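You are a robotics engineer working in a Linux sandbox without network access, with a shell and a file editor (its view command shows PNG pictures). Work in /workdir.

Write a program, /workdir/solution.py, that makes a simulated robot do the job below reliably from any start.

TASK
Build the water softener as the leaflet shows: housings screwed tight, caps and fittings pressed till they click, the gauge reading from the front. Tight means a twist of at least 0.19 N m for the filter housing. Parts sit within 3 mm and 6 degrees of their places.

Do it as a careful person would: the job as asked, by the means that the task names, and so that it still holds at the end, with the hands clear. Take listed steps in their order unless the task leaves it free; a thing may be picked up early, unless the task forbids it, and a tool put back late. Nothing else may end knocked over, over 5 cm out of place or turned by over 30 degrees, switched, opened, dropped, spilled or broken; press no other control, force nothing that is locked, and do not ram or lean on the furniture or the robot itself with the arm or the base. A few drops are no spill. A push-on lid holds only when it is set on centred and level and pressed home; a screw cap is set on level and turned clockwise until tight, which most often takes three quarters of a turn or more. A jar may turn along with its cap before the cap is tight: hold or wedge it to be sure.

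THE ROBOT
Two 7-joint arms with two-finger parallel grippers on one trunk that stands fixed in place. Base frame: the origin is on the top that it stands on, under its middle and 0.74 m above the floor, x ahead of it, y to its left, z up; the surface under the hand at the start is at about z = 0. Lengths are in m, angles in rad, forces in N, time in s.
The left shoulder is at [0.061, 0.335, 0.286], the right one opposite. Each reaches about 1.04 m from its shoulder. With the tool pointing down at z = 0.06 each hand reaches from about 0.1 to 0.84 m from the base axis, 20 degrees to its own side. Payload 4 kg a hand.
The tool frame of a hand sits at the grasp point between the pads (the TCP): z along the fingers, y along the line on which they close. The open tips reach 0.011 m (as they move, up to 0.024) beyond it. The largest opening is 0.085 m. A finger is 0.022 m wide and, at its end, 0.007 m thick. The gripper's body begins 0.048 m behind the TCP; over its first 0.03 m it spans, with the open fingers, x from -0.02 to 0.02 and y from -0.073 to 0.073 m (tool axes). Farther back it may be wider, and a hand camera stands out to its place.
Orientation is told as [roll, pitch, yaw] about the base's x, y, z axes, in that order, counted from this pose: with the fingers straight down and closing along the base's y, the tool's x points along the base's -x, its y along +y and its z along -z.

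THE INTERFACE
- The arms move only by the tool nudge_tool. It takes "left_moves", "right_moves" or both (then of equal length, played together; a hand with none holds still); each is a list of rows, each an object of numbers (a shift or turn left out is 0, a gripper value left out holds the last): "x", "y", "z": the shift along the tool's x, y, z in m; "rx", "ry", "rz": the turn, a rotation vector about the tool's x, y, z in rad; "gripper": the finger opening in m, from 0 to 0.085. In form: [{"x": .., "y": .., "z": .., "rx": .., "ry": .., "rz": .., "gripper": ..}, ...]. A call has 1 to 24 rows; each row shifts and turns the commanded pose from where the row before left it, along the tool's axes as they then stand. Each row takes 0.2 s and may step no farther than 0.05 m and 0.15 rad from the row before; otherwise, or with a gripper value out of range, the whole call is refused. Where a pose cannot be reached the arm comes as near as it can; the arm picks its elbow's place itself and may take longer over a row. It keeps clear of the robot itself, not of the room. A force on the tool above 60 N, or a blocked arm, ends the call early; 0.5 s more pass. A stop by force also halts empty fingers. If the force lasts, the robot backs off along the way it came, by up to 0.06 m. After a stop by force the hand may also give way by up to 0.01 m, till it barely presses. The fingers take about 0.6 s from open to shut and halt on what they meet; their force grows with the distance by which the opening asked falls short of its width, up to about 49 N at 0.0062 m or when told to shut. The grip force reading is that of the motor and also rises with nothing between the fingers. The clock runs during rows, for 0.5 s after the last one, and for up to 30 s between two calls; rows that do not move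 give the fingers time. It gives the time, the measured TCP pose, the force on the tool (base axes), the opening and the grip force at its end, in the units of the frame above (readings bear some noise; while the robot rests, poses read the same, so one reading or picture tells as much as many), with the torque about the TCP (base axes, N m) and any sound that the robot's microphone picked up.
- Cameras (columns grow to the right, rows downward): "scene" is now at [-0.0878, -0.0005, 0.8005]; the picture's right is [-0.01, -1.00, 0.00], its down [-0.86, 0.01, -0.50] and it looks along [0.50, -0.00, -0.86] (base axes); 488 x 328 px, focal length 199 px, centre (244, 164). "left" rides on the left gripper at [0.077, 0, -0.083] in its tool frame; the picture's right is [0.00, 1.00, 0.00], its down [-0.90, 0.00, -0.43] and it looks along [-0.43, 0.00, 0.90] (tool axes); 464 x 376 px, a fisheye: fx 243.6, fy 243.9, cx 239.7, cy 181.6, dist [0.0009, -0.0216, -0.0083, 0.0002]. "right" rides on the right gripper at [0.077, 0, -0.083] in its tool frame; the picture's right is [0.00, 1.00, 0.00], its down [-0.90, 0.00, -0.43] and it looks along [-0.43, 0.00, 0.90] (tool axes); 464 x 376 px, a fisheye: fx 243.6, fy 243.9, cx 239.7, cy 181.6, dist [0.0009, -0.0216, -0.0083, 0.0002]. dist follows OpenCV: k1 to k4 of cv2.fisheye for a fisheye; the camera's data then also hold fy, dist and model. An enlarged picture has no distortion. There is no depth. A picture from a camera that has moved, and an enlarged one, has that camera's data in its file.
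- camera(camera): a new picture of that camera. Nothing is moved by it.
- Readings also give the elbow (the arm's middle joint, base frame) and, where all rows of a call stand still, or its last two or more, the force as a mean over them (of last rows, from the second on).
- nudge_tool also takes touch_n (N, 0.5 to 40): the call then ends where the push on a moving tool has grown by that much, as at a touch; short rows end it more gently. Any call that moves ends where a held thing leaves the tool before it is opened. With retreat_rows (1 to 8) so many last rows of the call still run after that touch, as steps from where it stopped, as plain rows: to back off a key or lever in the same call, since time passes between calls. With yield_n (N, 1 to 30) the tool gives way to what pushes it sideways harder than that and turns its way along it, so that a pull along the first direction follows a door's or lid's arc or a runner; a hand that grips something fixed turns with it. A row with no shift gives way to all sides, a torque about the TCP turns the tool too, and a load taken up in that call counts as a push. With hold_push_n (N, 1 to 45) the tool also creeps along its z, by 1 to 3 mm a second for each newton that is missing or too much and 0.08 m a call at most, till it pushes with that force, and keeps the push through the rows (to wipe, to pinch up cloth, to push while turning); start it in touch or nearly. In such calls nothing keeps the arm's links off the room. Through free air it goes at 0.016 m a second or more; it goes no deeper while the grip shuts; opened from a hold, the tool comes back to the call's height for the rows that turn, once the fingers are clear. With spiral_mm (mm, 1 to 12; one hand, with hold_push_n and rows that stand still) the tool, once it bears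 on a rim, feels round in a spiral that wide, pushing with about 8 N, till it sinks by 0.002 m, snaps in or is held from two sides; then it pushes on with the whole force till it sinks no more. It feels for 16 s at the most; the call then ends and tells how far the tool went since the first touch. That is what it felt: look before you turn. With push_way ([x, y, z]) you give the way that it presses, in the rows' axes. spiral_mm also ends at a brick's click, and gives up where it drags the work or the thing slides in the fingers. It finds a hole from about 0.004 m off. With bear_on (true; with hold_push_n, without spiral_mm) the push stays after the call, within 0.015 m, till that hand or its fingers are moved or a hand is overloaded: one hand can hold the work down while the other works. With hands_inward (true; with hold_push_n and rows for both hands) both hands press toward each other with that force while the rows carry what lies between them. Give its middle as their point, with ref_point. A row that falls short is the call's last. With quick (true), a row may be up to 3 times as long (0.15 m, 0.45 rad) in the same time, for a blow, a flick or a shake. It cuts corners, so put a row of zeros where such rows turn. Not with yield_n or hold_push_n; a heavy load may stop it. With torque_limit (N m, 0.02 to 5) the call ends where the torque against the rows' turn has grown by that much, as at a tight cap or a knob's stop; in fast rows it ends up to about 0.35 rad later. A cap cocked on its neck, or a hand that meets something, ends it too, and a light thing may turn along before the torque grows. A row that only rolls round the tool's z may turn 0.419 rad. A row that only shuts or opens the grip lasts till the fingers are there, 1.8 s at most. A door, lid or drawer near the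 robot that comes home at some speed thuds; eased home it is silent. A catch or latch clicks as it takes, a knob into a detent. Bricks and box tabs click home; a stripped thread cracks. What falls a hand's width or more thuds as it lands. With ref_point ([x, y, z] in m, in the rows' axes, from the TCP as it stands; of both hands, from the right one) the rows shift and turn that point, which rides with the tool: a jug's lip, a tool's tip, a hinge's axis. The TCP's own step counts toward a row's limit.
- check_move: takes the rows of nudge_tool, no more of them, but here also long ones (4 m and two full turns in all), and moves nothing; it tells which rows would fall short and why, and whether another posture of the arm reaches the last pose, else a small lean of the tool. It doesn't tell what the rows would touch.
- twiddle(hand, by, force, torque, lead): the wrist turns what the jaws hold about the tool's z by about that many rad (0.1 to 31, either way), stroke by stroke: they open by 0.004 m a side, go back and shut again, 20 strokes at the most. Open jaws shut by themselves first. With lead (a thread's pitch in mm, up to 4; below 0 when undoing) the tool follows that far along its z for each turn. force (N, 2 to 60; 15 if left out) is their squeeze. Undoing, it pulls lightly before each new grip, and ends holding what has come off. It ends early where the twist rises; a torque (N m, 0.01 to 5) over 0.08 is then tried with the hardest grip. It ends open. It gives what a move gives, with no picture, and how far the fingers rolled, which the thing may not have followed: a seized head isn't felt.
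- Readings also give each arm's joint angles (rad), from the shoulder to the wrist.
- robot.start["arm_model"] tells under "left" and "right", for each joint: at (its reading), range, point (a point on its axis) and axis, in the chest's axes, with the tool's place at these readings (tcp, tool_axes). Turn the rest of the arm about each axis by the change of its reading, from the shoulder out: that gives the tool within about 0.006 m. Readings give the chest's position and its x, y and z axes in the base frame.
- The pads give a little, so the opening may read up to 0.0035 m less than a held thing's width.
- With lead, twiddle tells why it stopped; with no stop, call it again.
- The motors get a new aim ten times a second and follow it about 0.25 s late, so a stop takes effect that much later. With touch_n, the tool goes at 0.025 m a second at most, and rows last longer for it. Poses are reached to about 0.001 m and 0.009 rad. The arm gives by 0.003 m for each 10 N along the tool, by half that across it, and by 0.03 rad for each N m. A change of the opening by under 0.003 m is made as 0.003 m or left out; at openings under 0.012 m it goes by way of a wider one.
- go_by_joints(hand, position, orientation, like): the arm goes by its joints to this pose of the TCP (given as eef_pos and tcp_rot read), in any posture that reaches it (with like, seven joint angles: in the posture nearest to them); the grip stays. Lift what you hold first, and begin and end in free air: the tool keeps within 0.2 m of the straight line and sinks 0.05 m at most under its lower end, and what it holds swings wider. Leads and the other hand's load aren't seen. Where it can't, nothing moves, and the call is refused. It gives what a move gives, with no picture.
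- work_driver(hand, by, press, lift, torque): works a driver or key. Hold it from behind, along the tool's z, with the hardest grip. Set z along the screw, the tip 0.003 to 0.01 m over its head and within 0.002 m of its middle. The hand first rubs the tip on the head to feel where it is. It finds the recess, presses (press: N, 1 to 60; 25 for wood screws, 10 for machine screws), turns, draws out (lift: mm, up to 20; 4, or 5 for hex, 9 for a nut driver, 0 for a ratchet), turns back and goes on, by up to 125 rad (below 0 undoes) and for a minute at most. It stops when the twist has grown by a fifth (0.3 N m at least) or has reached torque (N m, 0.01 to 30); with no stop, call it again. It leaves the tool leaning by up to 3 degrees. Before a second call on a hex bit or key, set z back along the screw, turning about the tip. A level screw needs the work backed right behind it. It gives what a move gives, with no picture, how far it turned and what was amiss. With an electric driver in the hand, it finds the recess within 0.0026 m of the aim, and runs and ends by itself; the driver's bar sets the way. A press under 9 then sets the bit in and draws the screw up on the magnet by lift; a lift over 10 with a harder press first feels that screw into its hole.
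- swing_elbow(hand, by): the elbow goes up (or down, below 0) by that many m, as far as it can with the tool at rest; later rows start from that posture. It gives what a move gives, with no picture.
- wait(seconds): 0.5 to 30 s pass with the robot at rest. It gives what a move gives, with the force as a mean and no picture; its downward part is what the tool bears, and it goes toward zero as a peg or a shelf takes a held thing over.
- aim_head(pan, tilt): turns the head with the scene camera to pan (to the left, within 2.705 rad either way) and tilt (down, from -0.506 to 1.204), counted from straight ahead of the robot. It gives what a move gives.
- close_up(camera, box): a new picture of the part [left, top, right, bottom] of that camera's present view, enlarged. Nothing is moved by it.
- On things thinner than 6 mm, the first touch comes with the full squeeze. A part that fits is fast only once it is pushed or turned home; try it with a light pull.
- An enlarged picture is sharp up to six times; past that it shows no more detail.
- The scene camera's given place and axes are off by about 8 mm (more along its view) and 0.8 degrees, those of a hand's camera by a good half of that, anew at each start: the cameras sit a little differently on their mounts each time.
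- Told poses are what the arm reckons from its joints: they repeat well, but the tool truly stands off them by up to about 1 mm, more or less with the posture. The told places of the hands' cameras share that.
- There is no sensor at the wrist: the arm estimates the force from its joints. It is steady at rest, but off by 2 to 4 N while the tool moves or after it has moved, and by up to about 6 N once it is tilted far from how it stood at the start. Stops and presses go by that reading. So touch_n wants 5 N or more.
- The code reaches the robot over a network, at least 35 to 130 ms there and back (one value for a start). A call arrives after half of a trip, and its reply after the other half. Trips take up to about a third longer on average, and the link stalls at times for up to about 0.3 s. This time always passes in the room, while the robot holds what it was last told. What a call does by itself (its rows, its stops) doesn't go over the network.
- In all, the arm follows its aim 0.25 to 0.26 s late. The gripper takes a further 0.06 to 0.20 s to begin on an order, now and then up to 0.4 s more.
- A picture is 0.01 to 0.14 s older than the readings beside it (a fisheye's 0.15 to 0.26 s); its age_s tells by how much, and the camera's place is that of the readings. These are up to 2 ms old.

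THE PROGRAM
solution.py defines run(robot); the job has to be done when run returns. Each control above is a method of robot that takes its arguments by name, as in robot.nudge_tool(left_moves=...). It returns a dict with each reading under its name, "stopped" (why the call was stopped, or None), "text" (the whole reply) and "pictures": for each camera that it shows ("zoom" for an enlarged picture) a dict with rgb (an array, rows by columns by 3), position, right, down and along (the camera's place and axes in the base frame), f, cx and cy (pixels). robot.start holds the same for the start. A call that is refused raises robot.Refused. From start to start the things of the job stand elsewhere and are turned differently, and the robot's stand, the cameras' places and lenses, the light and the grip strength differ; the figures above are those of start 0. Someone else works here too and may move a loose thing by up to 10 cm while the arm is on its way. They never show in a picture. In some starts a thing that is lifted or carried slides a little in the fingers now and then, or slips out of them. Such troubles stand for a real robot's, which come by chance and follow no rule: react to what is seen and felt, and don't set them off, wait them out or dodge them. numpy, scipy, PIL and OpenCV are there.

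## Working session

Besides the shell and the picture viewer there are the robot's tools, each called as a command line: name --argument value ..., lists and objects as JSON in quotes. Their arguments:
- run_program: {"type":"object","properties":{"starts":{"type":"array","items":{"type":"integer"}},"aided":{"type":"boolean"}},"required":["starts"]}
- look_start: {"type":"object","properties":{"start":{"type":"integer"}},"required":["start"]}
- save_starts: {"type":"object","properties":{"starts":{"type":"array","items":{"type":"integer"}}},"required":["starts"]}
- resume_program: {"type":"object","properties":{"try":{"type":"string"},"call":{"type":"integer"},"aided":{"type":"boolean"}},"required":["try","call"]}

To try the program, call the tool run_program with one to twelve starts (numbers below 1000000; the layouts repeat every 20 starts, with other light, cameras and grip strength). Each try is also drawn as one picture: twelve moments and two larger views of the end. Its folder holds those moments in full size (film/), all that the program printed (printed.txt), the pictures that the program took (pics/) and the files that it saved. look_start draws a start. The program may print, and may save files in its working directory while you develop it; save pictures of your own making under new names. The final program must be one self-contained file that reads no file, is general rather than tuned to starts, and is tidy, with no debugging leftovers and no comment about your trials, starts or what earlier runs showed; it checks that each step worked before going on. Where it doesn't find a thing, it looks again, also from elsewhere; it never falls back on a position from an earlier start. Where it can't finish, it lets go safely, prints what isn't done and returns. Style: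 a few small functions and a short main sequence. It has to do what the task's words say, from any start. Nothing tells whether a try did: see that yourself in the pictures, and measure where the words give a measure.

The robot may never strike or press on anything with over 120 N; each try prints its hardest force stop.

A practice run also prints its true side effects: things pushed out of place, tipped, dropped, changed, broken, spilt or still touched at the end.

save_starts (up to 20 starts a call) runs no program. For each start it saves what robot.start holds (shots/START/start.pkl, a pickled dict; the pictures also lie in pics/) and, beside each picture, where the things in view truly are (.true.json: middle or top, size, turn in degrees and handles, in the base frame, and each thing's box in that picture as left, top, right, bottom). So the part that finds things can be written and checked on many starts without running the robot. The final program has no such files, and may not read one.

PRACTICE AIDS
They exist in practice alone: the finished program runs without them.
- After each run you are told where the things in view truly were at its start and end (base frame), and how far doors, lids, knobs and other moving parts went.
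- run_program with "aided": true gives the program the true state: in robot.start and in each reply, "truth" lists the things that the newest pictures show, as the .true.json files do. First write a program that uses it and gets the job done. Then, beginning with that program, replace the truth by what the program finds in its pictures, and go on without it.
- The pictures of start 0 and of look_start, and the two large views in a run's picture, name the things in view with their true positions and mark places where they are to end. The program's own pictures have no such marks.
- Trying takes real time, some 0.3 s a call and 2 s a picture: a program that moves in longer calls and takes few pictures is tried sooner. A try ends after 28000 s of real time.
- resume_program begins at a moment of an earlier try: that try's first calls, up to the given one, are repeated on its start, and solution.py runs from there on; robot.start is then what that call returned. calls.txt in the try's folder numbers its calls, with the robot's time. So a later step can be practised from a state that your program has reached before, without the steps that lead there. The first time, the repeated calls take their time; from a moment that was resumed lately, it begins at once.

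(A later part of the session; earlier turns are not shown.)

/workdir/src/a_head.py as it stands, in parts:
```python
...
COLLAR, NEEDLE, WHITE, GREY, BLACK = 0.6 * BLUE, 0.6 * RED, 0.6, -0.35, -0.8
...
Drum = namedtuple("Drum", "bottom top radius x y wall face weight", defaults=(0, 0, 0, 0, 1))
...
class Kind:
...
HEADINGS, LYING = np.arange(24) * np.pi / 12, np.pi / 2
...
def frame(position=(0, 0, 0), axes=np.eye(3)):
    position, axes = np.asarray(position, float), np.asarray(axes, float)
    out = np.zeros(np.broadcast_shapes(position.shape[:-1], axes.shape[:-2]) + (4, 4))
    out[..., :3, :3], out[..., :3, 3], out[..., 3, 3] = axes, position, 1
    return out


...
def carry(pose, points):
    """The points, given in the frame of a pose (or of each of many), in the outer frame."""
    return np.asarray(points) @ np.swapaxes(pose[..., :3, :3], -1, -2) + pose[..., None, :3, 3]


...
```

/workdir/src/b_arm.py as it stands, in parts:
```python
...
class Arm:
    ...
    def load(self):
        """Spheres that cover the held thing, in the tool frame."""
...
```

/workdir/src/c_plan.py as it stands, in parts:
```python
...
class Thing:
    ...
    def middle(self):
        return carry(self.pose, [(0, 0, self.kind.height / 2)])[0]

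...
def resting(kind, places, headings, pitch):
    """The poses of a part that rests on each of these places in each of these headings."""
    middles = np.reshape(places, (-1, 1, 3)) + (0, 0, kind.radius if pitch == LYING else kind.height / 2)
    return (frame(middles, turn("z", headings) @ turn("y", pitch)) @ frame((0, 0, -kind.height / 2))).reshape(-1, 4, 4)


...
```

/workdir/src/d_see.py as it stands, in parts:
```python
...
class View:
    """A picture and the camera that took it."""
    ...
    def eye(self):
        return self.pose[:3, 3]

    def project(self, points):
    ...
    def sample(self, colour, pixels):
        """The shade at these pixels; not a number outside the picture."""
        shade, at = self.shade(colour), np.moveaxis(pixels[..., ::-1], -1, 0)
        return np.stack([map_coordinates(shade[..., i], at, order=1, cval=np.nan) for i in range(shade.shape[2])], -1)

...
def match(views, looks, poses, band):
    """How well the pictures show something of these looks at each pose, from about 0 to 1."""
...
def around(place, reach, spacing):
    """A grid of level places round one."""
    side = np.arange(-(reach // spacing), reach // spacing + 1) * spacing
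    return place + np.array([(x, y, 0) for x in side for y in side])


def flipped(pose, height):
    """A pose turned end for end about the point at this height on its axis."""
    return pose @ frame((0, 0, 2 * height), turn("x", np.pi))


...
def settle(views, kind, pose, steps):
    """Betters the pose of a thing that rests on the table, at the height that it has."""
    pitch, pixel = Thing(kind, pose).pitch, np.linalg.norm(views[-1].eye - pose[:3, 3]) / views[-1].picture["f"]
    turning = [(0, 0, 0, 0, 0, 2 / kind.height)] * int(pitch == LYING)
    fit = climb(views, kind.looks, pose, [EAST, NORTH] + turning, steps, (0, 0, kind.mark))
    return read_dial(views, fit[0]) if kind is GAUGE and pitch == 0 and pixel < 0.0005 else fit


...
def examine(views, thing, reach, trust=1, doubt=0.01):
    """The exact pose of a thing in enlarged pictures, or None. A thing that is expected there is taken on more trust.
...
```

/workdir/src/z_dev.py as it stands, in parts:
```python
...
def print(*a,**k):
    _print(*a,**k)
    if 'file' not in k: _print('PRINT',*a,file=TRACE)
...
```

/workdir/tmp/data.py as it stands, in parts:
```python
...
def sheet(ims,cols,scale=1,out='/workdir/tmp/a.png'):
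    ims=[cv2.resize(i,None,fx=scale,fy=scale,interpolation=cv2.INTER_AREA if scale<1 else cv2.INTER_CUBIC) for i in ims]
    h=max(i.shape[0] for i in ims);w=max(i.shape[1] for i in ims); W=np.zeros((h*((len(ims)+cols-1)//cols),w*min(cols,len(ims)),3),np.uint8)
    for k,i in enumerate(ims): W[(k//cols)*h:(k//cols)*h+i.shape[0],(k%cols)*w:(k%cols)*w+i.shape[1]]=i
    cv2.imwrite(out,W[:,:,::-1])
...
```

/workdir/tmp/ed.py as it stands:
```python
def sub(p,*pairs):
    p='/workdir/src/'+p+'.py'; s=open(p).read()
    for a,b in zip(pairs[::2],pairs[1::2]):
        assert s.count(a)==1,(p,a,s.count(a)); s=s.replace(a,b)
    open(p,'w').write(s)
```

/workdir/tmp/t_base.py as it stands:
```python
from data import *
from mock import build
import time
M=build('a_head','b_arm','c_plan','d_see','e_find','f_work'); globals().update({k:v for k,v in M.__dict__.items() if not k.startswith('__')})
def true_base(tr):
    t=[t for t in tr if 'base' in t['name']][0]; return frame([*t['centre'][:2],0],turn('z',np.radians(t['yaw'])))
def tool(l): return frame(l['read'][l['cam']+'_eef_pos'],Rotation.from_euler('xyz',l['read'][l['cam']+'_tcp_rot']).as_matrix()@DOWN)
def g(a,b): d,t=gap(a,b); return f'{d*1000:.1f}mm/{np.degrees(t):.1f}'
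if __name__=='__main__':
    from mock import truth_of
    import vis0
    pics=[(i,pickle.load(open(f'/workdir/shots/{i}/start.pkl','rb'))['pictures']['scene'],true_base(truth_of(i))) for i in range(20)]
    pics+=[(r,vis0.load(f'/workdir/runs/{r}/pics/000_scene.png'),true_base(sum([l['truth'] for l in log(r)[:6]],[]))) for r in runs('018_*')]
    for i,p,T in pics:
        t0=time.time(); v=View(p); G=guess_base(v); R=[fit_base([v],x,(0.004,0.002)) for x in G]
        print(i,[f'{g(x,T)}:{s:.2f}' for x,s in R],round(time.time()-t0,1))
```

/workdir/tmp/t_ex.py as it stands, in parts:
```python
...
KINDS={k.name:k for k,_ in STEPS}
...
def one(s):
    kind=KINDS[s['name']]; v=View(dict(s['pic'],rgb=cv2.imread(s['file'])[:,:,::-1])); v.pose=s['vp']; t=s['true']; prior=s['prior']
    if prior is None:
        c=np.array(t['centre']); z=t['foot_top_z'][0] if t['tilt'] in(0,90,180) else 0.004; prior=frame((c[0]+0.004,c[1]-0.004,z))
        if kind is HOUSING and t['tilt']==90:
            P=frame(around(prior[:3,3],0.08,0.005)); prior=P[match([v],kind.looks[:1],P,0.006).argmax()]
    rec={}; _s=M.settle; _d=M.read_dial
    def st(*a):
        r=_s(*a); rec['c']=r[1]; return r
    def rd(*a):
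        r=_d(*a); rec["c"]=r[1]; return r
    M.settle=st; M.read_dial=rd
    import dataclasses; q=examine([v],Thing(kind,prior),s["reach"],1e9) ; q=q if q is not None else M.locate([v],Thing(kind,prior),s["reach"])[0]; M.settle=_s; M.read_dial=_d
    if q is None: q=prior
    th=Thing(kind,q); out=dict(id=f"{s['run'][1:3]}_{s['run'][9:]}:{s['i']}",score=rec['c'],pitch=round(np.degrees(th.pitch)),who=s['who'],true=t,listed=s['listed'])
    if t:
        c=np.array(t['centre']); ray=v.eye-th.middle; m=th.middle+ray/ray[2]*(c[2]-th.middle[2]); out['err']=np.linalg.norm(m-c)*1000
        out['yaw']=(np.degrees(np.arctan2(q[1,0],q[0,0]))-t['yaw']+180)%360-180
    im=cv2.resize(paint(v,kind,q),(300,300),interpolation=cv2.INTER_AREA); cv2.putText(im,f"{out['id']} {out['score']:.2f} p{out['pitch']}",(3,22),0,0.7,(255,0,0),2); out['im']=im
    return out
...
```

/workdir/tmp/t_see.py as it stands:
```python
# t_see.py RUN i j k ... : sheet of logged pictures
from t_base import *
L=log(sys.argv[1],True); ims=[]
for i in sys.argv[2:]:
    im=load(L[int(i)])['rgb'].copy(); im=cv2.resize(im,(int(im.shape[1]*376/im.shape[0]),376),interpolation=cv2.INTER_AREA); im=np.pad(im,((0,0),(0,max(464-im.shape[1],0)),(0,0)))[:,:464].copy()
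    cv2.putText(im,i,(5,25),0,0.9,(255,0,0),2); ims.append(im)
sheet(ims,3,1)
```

```bash
cd /workdir/tmp && awk '/gauge: it slipped/{f=1} f' ../runs/025_start13/trace.txt | grep -E "overviews" | grep picture | awk '{printf "%s ",$3}'; awk '/gauge: it slipped/{f=1} f' ../runs/025_start13/trace.txt | grep -B1 examine | grep -v '^--' | paste - - | awk '{gsub(/\[|\]/," "); for(i=1;i<=NF;i++) if($i=="err"){e=sqrt($(i+1)^2+$(i+2)^2); break}; if(e<40) print}' | cut -c1-200 | head; python t_see.py 025_start13 121 122 124 $(awk '/gauge: it slipped/{f=1} f' ../runs/025_start13/trace.txt | grep -E "look<overviews" | grep picture | awk 'NR>1&&NR<5{printf "%s ",$3}')
```

```text
121 130 135 136 137 138 139 140 141 142 150 157 163 170 178 184 191 196 203 205 212 216 223 228 231 235 238 241 247 817   picture 192 look<confirm<follow_hints<search right  137, 154, 216, 233 	    examine pressure gauge 1 0.47 NONE   0.5131 -0.2515  0.02    tilt 90 | err -4.9 3.5 -0.0 true tilt 90 yaw err -158.3
871   picture 210 look<confirm<follow_hints<search right  268, 87, 351, 170 	    examine pressure gauge 1 0.51 NONE   0.518  -0.2595  0.015   tilt 180 | err -0.0 -4.5 -5.0 true tilt 90 yaw err -174.0
```

View /workdir/tmp/a.png

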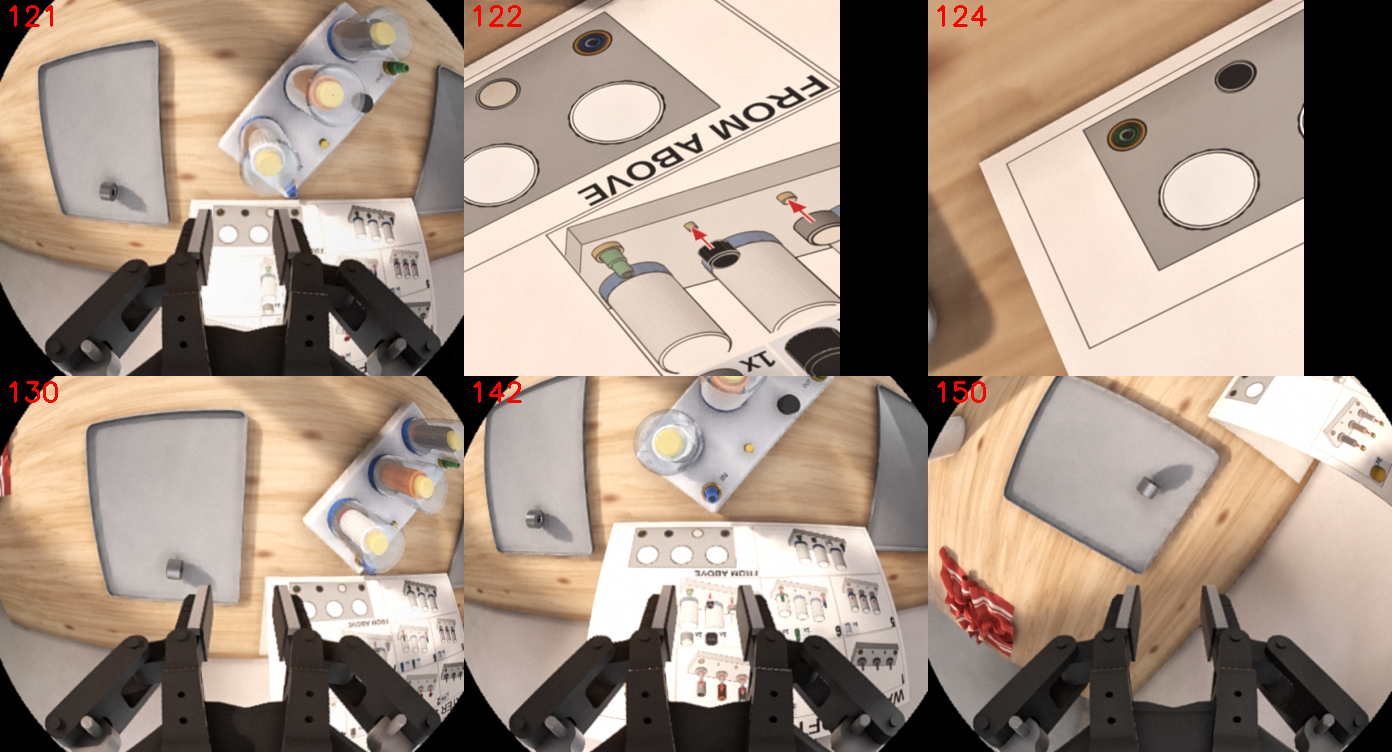

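```bash
cd /workdir/tmp && python t_see.py 025_start13 192 210 $(grep -B1 "examine pressure gauge 1 0.68" ../runs/025_start13/trace.txt | head -1 | awk '{print $3}')
```

```text
(no output)
```

View /workdir/tmp/a.png

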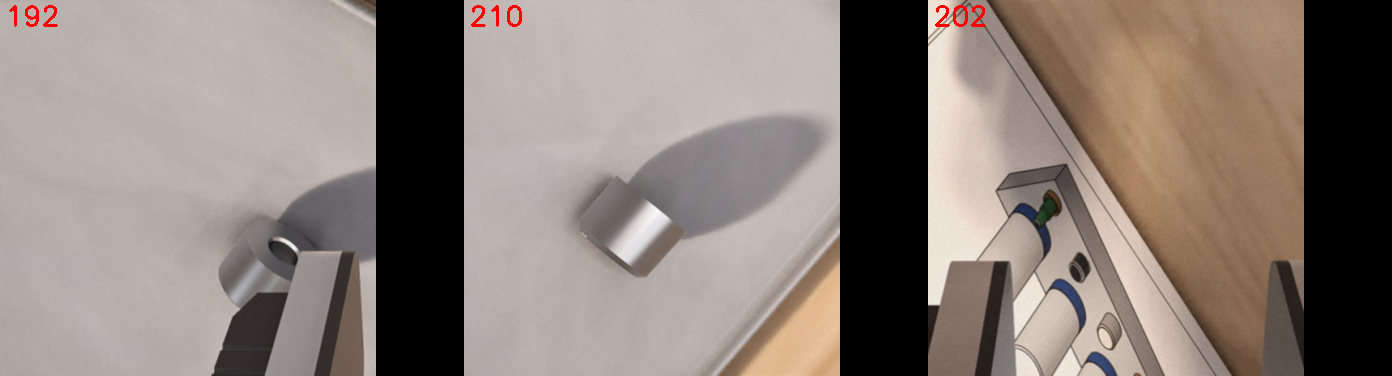

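```bash
cd /workdir/tmp && cat t_set.py; python - <<'E'
from ed import sub
sub('d_see','''        shades = self.sample(colour, pixels + np.multiply.outer((-1.2, -0.5, 0.5, 1.2), normal))
        drop = (shades[0] + shades[1] - shades[2] - shades[3]) / 2
        return np.nan_to_num(np.tanh(2 * (np.linalg.norm(drop, axis=-1) / 2 if colour is None else drop[..., 0]))), length
''','''        clear = self.drop(colour, pixels, normal)
        if colour is None:      # in clutter the picture changes as much along the line as across it
            clear -= self.drop(colour, pixels, 0.6 * normal[..., ::-1] * (1, -1))
        return np.nan_to_num(clear), length
''','''    def contrast(self, colour, lines, band):''','''    def drop(self, colour, pixels, way):
        """How clearly a colour ends at these pixels, going this way."""
        shades = self.sample(colour, pixels + np.multiply.outer((-1.2, -0.5, 0.5, 1.2), way))
        drop = shades[0] + shades[1] - shades[2] - shades[3]
        return np.tanh(np.linalg.norm(drop, axis=-1) if colour is None else drop[..., 0])

    def contrast(self, colour, lines, band):''')
E
```

```text
# builds a set of enlarged pictures with the true pose of the thing in them
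from t_base import *
KINDS={k.name:k for k,_ in STEPS}
S=[]
for r in runs('02[1-9]_*'):
    L=log(r,True)
    for l in L:
        if 'examine' in l: name,prior,vp,reach=l['examine']; vp=vp[-1]
        elif 'fell' in l: name,t,vp=l['fell']; prior=None; reach=0.02
        else: continue
        kind=KINDS[name]; m=Thing(kind,prior).middle if prior is not None else np.array(t['centre'])
        ts=sorted([u for u in l['truth'] if u['name']==name],key=lambda u:np.linalg.norm(m-u['centre']))
        t=ts[0] if ts and np.linalg.norm(m-ts[0]['centre'])<0.03+kind.height/2 else None
        S.append(dict(run=r,i=l['i'],file=l['file'],pic=l['pic'],name=name,prior=prior,vp=vp,reach=reach,true=t,who=l['who'],listed=len(l['truth'])))
pickle.dump(S,open('set.pkl','wb')); print(len(S))
```

```bash
cd /workdir/tmp && export OMP_NUM_THREADS=1 && python t_set.py && cat > t_all.py <<'E'
from t_ex import *
def two(a):
    s,name=a
    return one(dict(s,name=name,true=None))
if __name__=='__main__':
    ALL=[s for s in pickle.load(open('set.pkl','rb')) if s['run']!='024_start11']; rng=np.random.default_rng(0); show=[]
    some=lambda X,n:[X[i] for i in rng.permutation(len(X))[:n]]
    empty=some([s for s in ALL if not s['true'] and 'confirm' in s['who'] and 'knob' not in s['name'] and 'gauge' not in s['name'] and s['prior'][2,2]>0.9],50)+some([s for s in ALL if not s['true'] and s['run']=='025_start13' and 'gauge' in s['name']],25)
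    for key in sys.argv[1:]:
        name=[n for n in KINDS if key in n][0]; S=[s for s in ALL if s['name']==name and s['true']]
        with Pool(2) as p:
            up=p.map(one,some([s for s in S if s['true']['tilt']<=5],60)); odd=p.map(one,some([s for s in S if s['true']['tilt']>5],24))
            no=p.map(two,[(dict(s,prior=frame((*Thing(KINDS[s['name']],s['prior']).middle[:2],0.004))),name) for s in empty])
        good=lambda x:x['err']<8 and abs(x['pitch']-x['true']['tilt'])<50
        print(name,'up',np.percentile([x['score'] for x in up if good(x)] or [0],[0,5,50]),'wrong',[round(x['score'],2) for x in up if not good(x)],'err',np.percentile([x['err'] for x in up if good(x)] or [0],[50,95]))
        print('   odd',np.sort([x['score'] for x in odd if good(x)]),'wrong',np.sort([x['score'] for x in odd if not good(x)]))
        no.sort(key=lambda x:-x['score']); print('   false',np.array([x['score'] for x in no[:6]]),'median',round(no[len(no)//2]['score'],2))
        show+=([x for x in up+odd if not good(x)][:5]+no[:7])[:7]
    sheet([x['im'] for x in show],7,0.66)
E
python t_all.py gauge sediment carbon resin housing
```

```text
2588
pressure gauge up [0.7  0.95 1.24] wrong [] err [1.25 2.3 ]
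   odd [0.33 0.39 0.8  0.95] wrong [0.35 0.44]
   false [0.47 0.35 0.34 0.34 0.34 0.32] median 0.15
sediment cartridge up [0.37 0.43 0.68] wrong [] err [1.22 2.23]
   odd [0.18 0.2  0.54 0.61 0.64 0.65 0.7 ] wrong [0.15 0.35 0.53]
   false [0.38 0.37 0.31 0.28 0.28 0.28] median 0.16
carbon cartridge up [0.65 0.66 0.73] wrong [] err [1.03 2.24]
   odd [0.2  0.23 0.3  0.45 0.45 0.48 0.51 0.68 0.7  0.8 ] wrong []
   false [0.27 0.26 0.24 0.23 0.23 0.23] median 0.13
resin cartridge up [0.65 0.67 0.76] wrong [] err [1.27 1.8 ]
   odd [0.22 0.38 0.42 0.43 0.44 0.52 0.54] wrong [0.51]
   false [0.25 0.22 0.22 0.2  0.19 0.19] median 0.1
filter housing up [0.38 0.45 0.6 ] wrong [] err [1.64 2.68]
   odd [0.38 0.45 0.46 0.48 0.53 0.55] wrong [0.29 0.48 0.49 0.49 0.5  0.6 ]
   false [0.39 0.38 0.19 0.17 0.17 0.16] median 0.07
```

View /workdir/tmp/a.png

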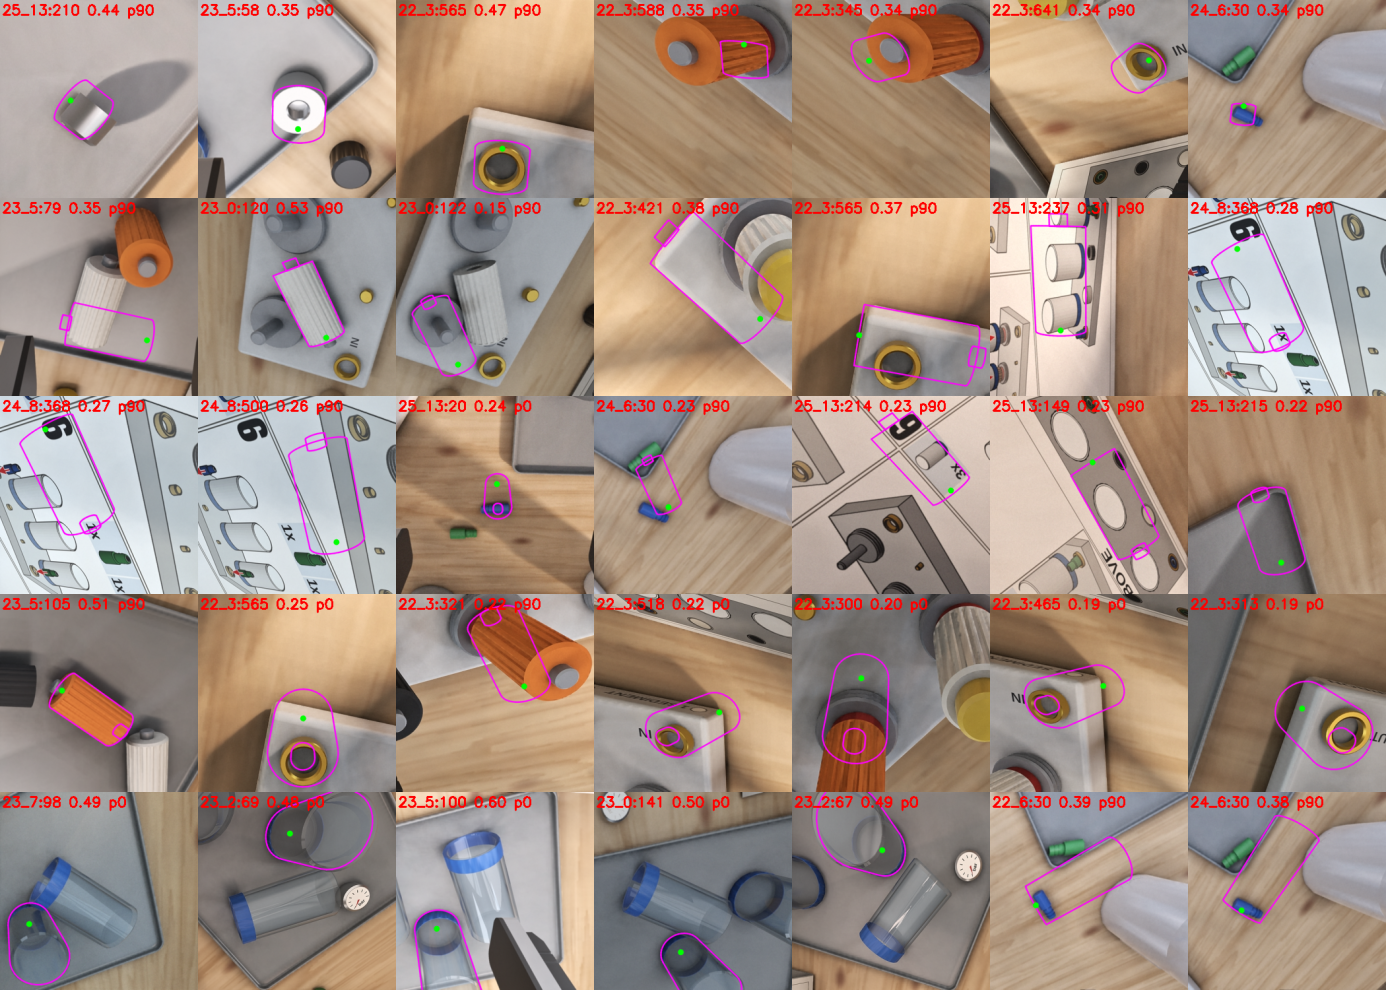

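```bash
cd /workdir/tmp && export OMP_NUM_THREADS=1 && python - <<'E'
from ed import sub
sub('d_see','''        if colour is None:      # in clutter''','''        if colour is None and band < 0.002:     # in clutter''','np.tanh(np.linalg.norm(drop, axis=-1) if','np.tanh(0.7 * np.linalg.norm(drop, axis=-1) if',
'0.6 * normal[..., ::-1]','0.5 * normal[..., ::-1]',
'''    starts += [resting(kind, around(place, reach + kind.radius, 1.5 * spacing), headings, LYING) @ frame((0, 0, kind.height / 2 - kind.mark))
               for headings in (HEADINGS[::4], HEADINGS[2::4])]
''','''    starts += [resting(kind, around(place, reach + kind.radius, 1.5 * spacing), headings, LYING) @ frame((0, 0, kind.height / 2 - kind.mark))
               for headings in HEADINGS[::2].reshape(2, 6).T]
''')
E
time python t_all.py gauge sediment carbon resin housing
```

```text
pressure gauge up [0.7  0.95 1.24] wrong [] err [1.25 2.3 ]
   odd [0.25 0.27 0.36 0.8  0.95] wrong [0.4]
   false [0.34 0.34 0.33 0.33 0.32 0.32] median 0.19
sediment cartridge up [0.43 0.46 0.72] wrong [np.float64(0.23), np.float64(0.29)] err [1.23 2.13]
   odd [0.15 0.19 0.49 0.59 0.63 0.67 0.68 0.74] wrong [0.38 0.59]
   false [0.38 0.3  0.29 0.29 0.28 0.27] median 0.15
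carbon cartridge up [0.68 0.71 0.77] wrong [] err [1.07 2.28]
   odd [0.15 0.15 0.16 0.19 0.26 0.51 0.52 0.71 0.72 0.8 ] wrong []
   false [0.25 0.22 0.22 0.22 0.22 0.21] median 0.12
resin cartridge up [0.7  0.73 0.81] wrong [] err [1.27 1.85]
   odd [0.11 0.15 0.17 0.44 0.45 0.52 0.53 0.55] wrong []
   false [0.23 0.23 0.22 0.21 0.2  0.2 ] median 0.09
filter housing up [0.38 0.43 0.59] wrong [] err [1.61 2.92]
   odd [0.44 0.45 0.48 0.51 0.52] wrong [0.27 0.3  0.48 0.48 0.48 0.5  0.6 ]
   false [0.4  0.37 0.23 0.21 0.17 0.16] median 0.04
real	5m58.237s
user	11m3.869s
sys	0m8.358s
```

View /workdir/tmp/a.png

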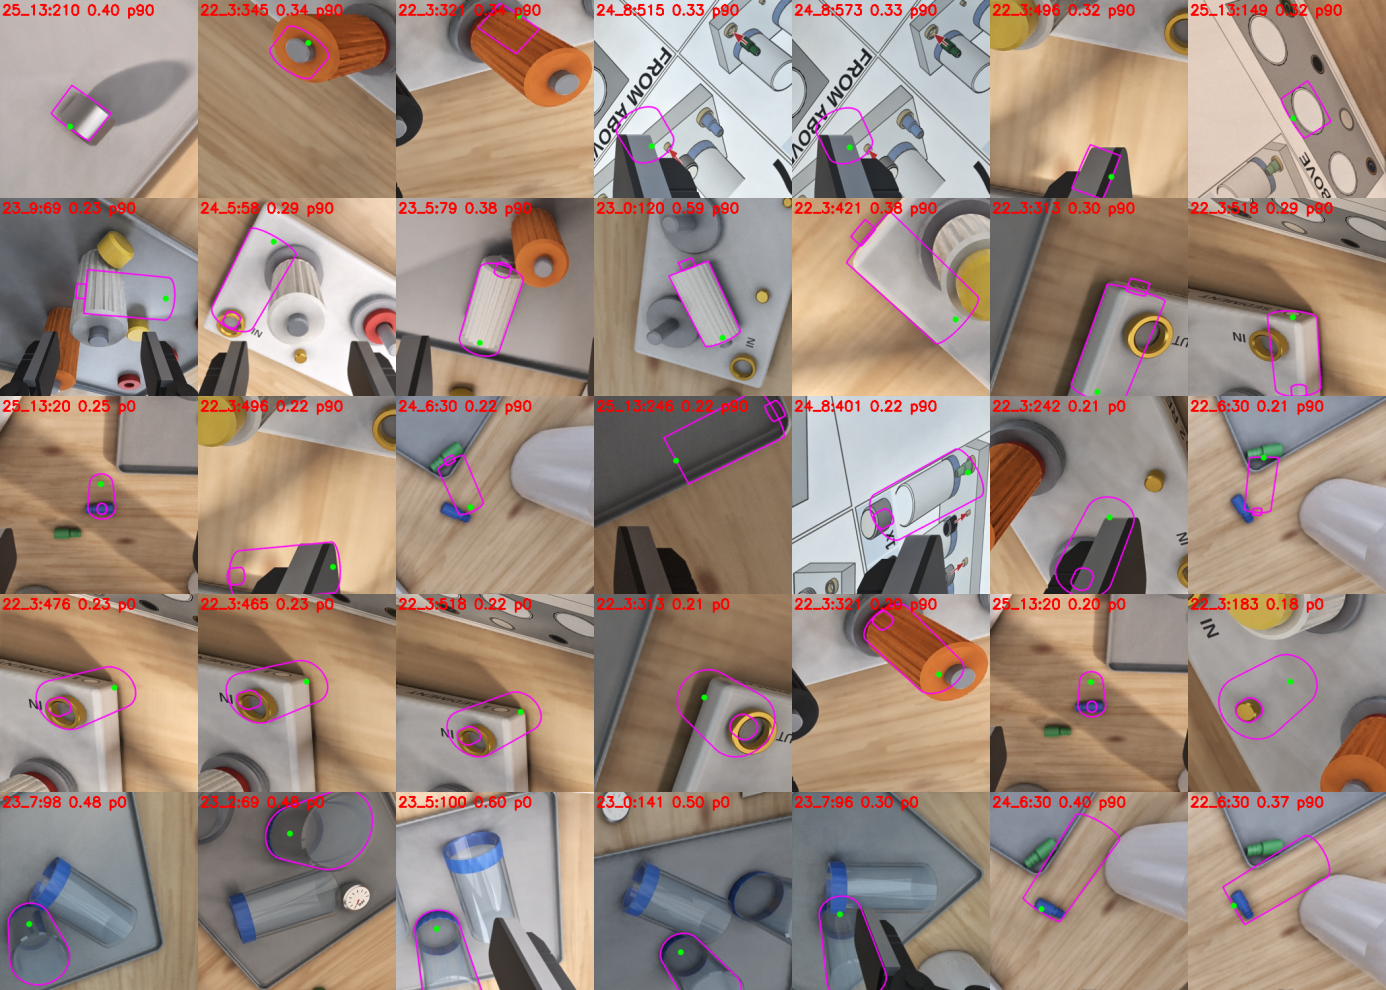

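```bash
cd /workdir/tmp && export OMP_NUM_THREADS=1 && python - <<'E'
s=open('t_ex.py').read()
a=s.index('    import dataclasses; q=examine'); b=s.index('    if q is None: q=prior')
s=s[:a]+'    import dataclasses; old=kind.sure; object.__setattr__(kind,"sure",-9); q=examine([v],Thing(kind,prior),s["reach"]); object.__setattr__(kind,"sure",old); M.settle=_s; M.read_dial=_d\n'+s[b:]
open('t_ex.py','w').write(s)
E
cat > t_odd.py <<'E'
from t_ex import *
if __name__=='__main__':
    ALL=[s for s in pickle.load(open('set.pkl','rb')) if s['run']!='024_start11' and s['true'] and s['true']['tilt']>5 and any(k in s['name'] for k in sys.argv[1:])]
    ALL.sort(key=lambda s:s['name'])
    with Pool(2) as p: R=p.map(one,ALL[:42])
    for r in R: cv2.putText(r['im'],f"t{r['true']['tilt']} e{r['err']:.0f}",(3,290),0,0.8,(0,0,255),2)
    sheet([x['im'] for x in R],8,0.58)
E
time python t_odd.py sediment resin carbon gauge
```

```text
real	0m13.623s
user	0m24.498s
sys	0m0.353s
```

View /workdir/tmp/a.png

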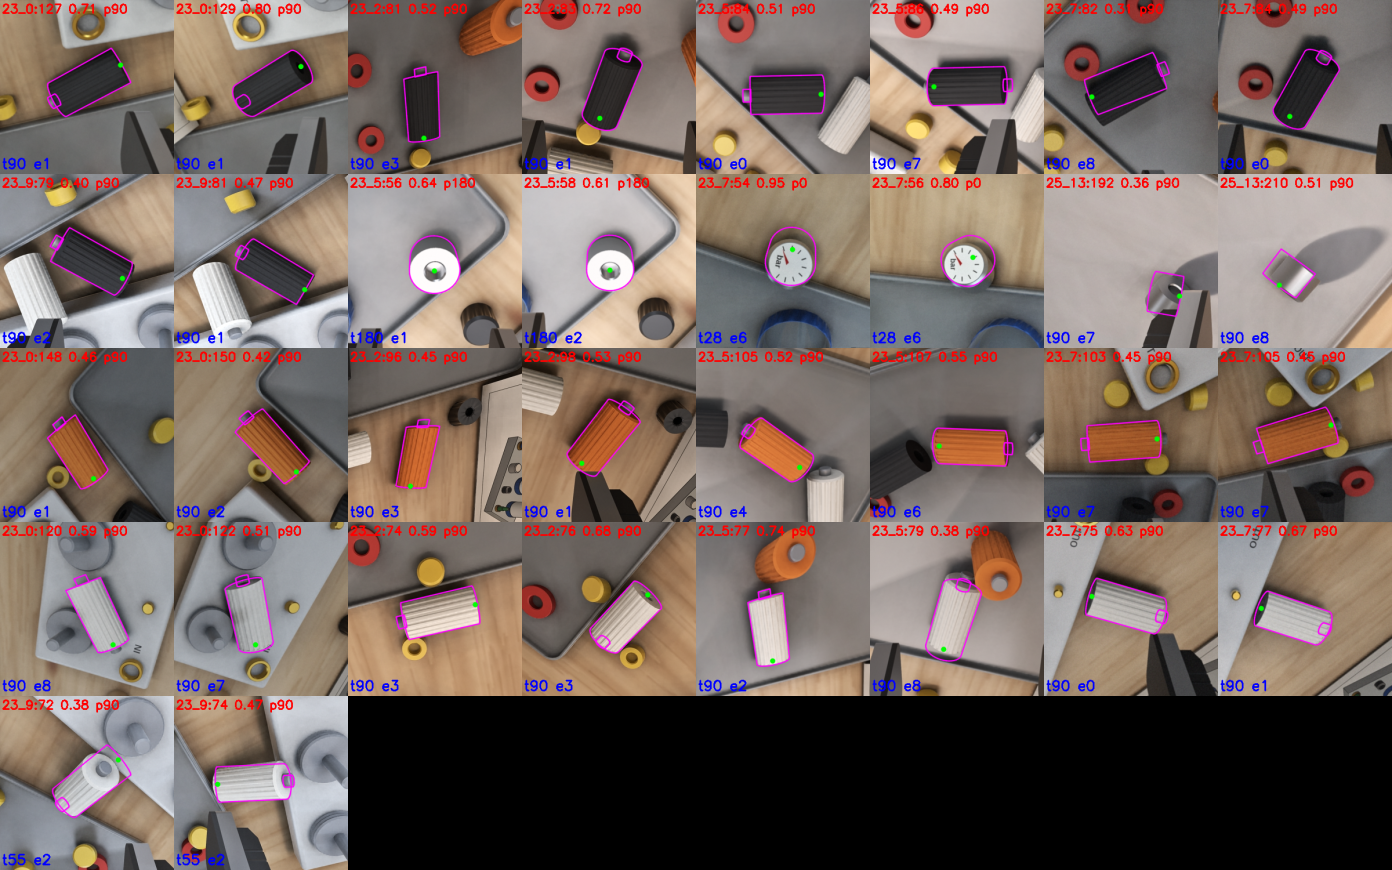

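```bash
cd /workdir/tmp && export OMP_NUM_THREADS=1 && python - <<'E'
from ed import sub
sub('a_head','''    side, neck, top = Drum(0.0015, 0.0651, 0.0174), Drum(0.0665, 0.0735, 0.0058, weight=1.5), Drum(0.0651, 0.0651, 0.0174, face=1)
    looks = (colour, side), (None, neck), (None, top)
    if colour == WHITE:     # its shaded side is no brighter than a tray
        looks = (WHITE, side._replace(weight=0.3)), (None, side._replace(weight=0.7)), (None, neck), (WHITE, top)
    return Kind(f"{name} cartridge", (Drum(0, 0.066, 0.0175), Drum(0.066, 0.073, 0.0058)), looks, 0.04, 0.007, "rest", 0.031,
                0.58 if colour == WHITE else 0.5)
''','''    side, share = Drum(0.0015, 0.0651, 0.0174), 0.3 if colour == WHITE else 0.7        # a white side is grey in the shade
    looks = ((colour, side._replace(weight=share)), (None, side._replace(weight=1 - share)),
             (WHITE if colour == WHITE else None, Drum(0.0651, 0.0651, 0.0174, face=1)), (None, Drum(0.0665, 0.0735, 0.0058, weight=1.5)),
             (None, Drum(0, 0, 0.0174, face=-1)), (None, Drum(0, 0, 0.0062, face=-1, weight=1.5)))
    return Kind(f"{name} cartridge", (Drum(0, 0.066, 0.0175), Drum(0.066, 0.073, 0.0058)), looks, 0.04, 0.007, "rest", 0.031, 0.45)
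''')
E
time python t_odd.py sediment resin carbon
```

```text
real	0m20.649s
user	0m35.987s
sys	0m0.807s
```

View /workdir/tmp/a.png

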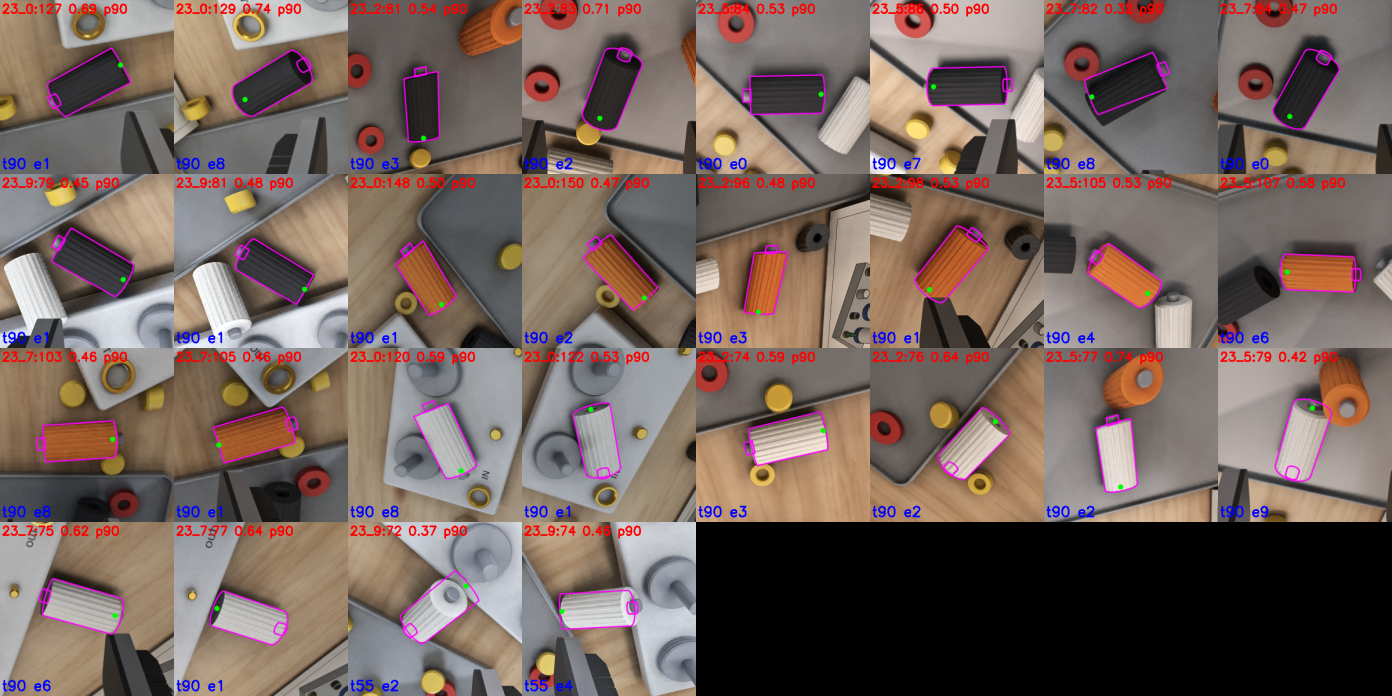

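```bash
cd /workdir/tmp && export OMP_NUM_THREADS=1 && cat > t_end.py <<'E'
from t_ex import *
def get(s):
    kind=KINDS[s['name']]; v=View(dict(s['pic'],rgb=cv2.imread(s['file'])[:,:,::-1])); v.pose=s['vp']; c=np.array(s['true']['centre'])
    P=resting(kind,c-(0,0,kind.radius),np.arange(72)*np.pi/36,LYING); return kind,v,c,P
def one(s):
    kind,v,c,P=get(s)
    fits=[]
    p=P[match([v],kind.looks[:2],P,0.002).argmax()]
    for q in (p,flipped(p,kind.height/2)):
        fits.append(settle([v],kind,q,(0.002,0.001,0.0005,0.00025)))
    fits.sort(key=lambda f:np.linalg.norm((Thing(kind,f[0]).middle-c)[:2])); q=fits[0][0]; ims=[]
    for z in (0.068,0):
        im=v.picture['rgb'].copy(); m=v.project(carry(q,[(0,0,z)]))[0]; r=0.022*v.picture['f']/np.linalg.norm(v.eye-c)
        ims.append(cv2.warpAffine(im,np.array([[80/r,0,80-80/r*m[0]],[0,80/r,80-80/r*m[1]]]),(160,160),flags=cv2.INTER_CUBIC))
    im=np.hstack(ims); eye=carry(np.linalg.inv(q),[v.eye])[0]
    cv2.putText(im,f"{s['run'][9:]}:{s['i']} {fits[0][1]:.2f} {fits[1][1]:.2f} s{(eye[2]-.035)/np.linalg.norm(eye):.2f}",(3,14),0,0.55,(255,0,0),2); return im
if __name__=='__main__':
    ALL=[s for s in pickle.load(open('set.pkl','rb')) if s['true'] and s['true']['tilt']==90 and any(k in s['name'] for k in ('sedi','resin','carbon'))]
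    ALL.sort(key=lambda s:s['name'])
    with Pool(2) as p: sheet(p.map(one,ALL[:28]),4,1)
E
python t_end.py
```

```text
(no output)
```

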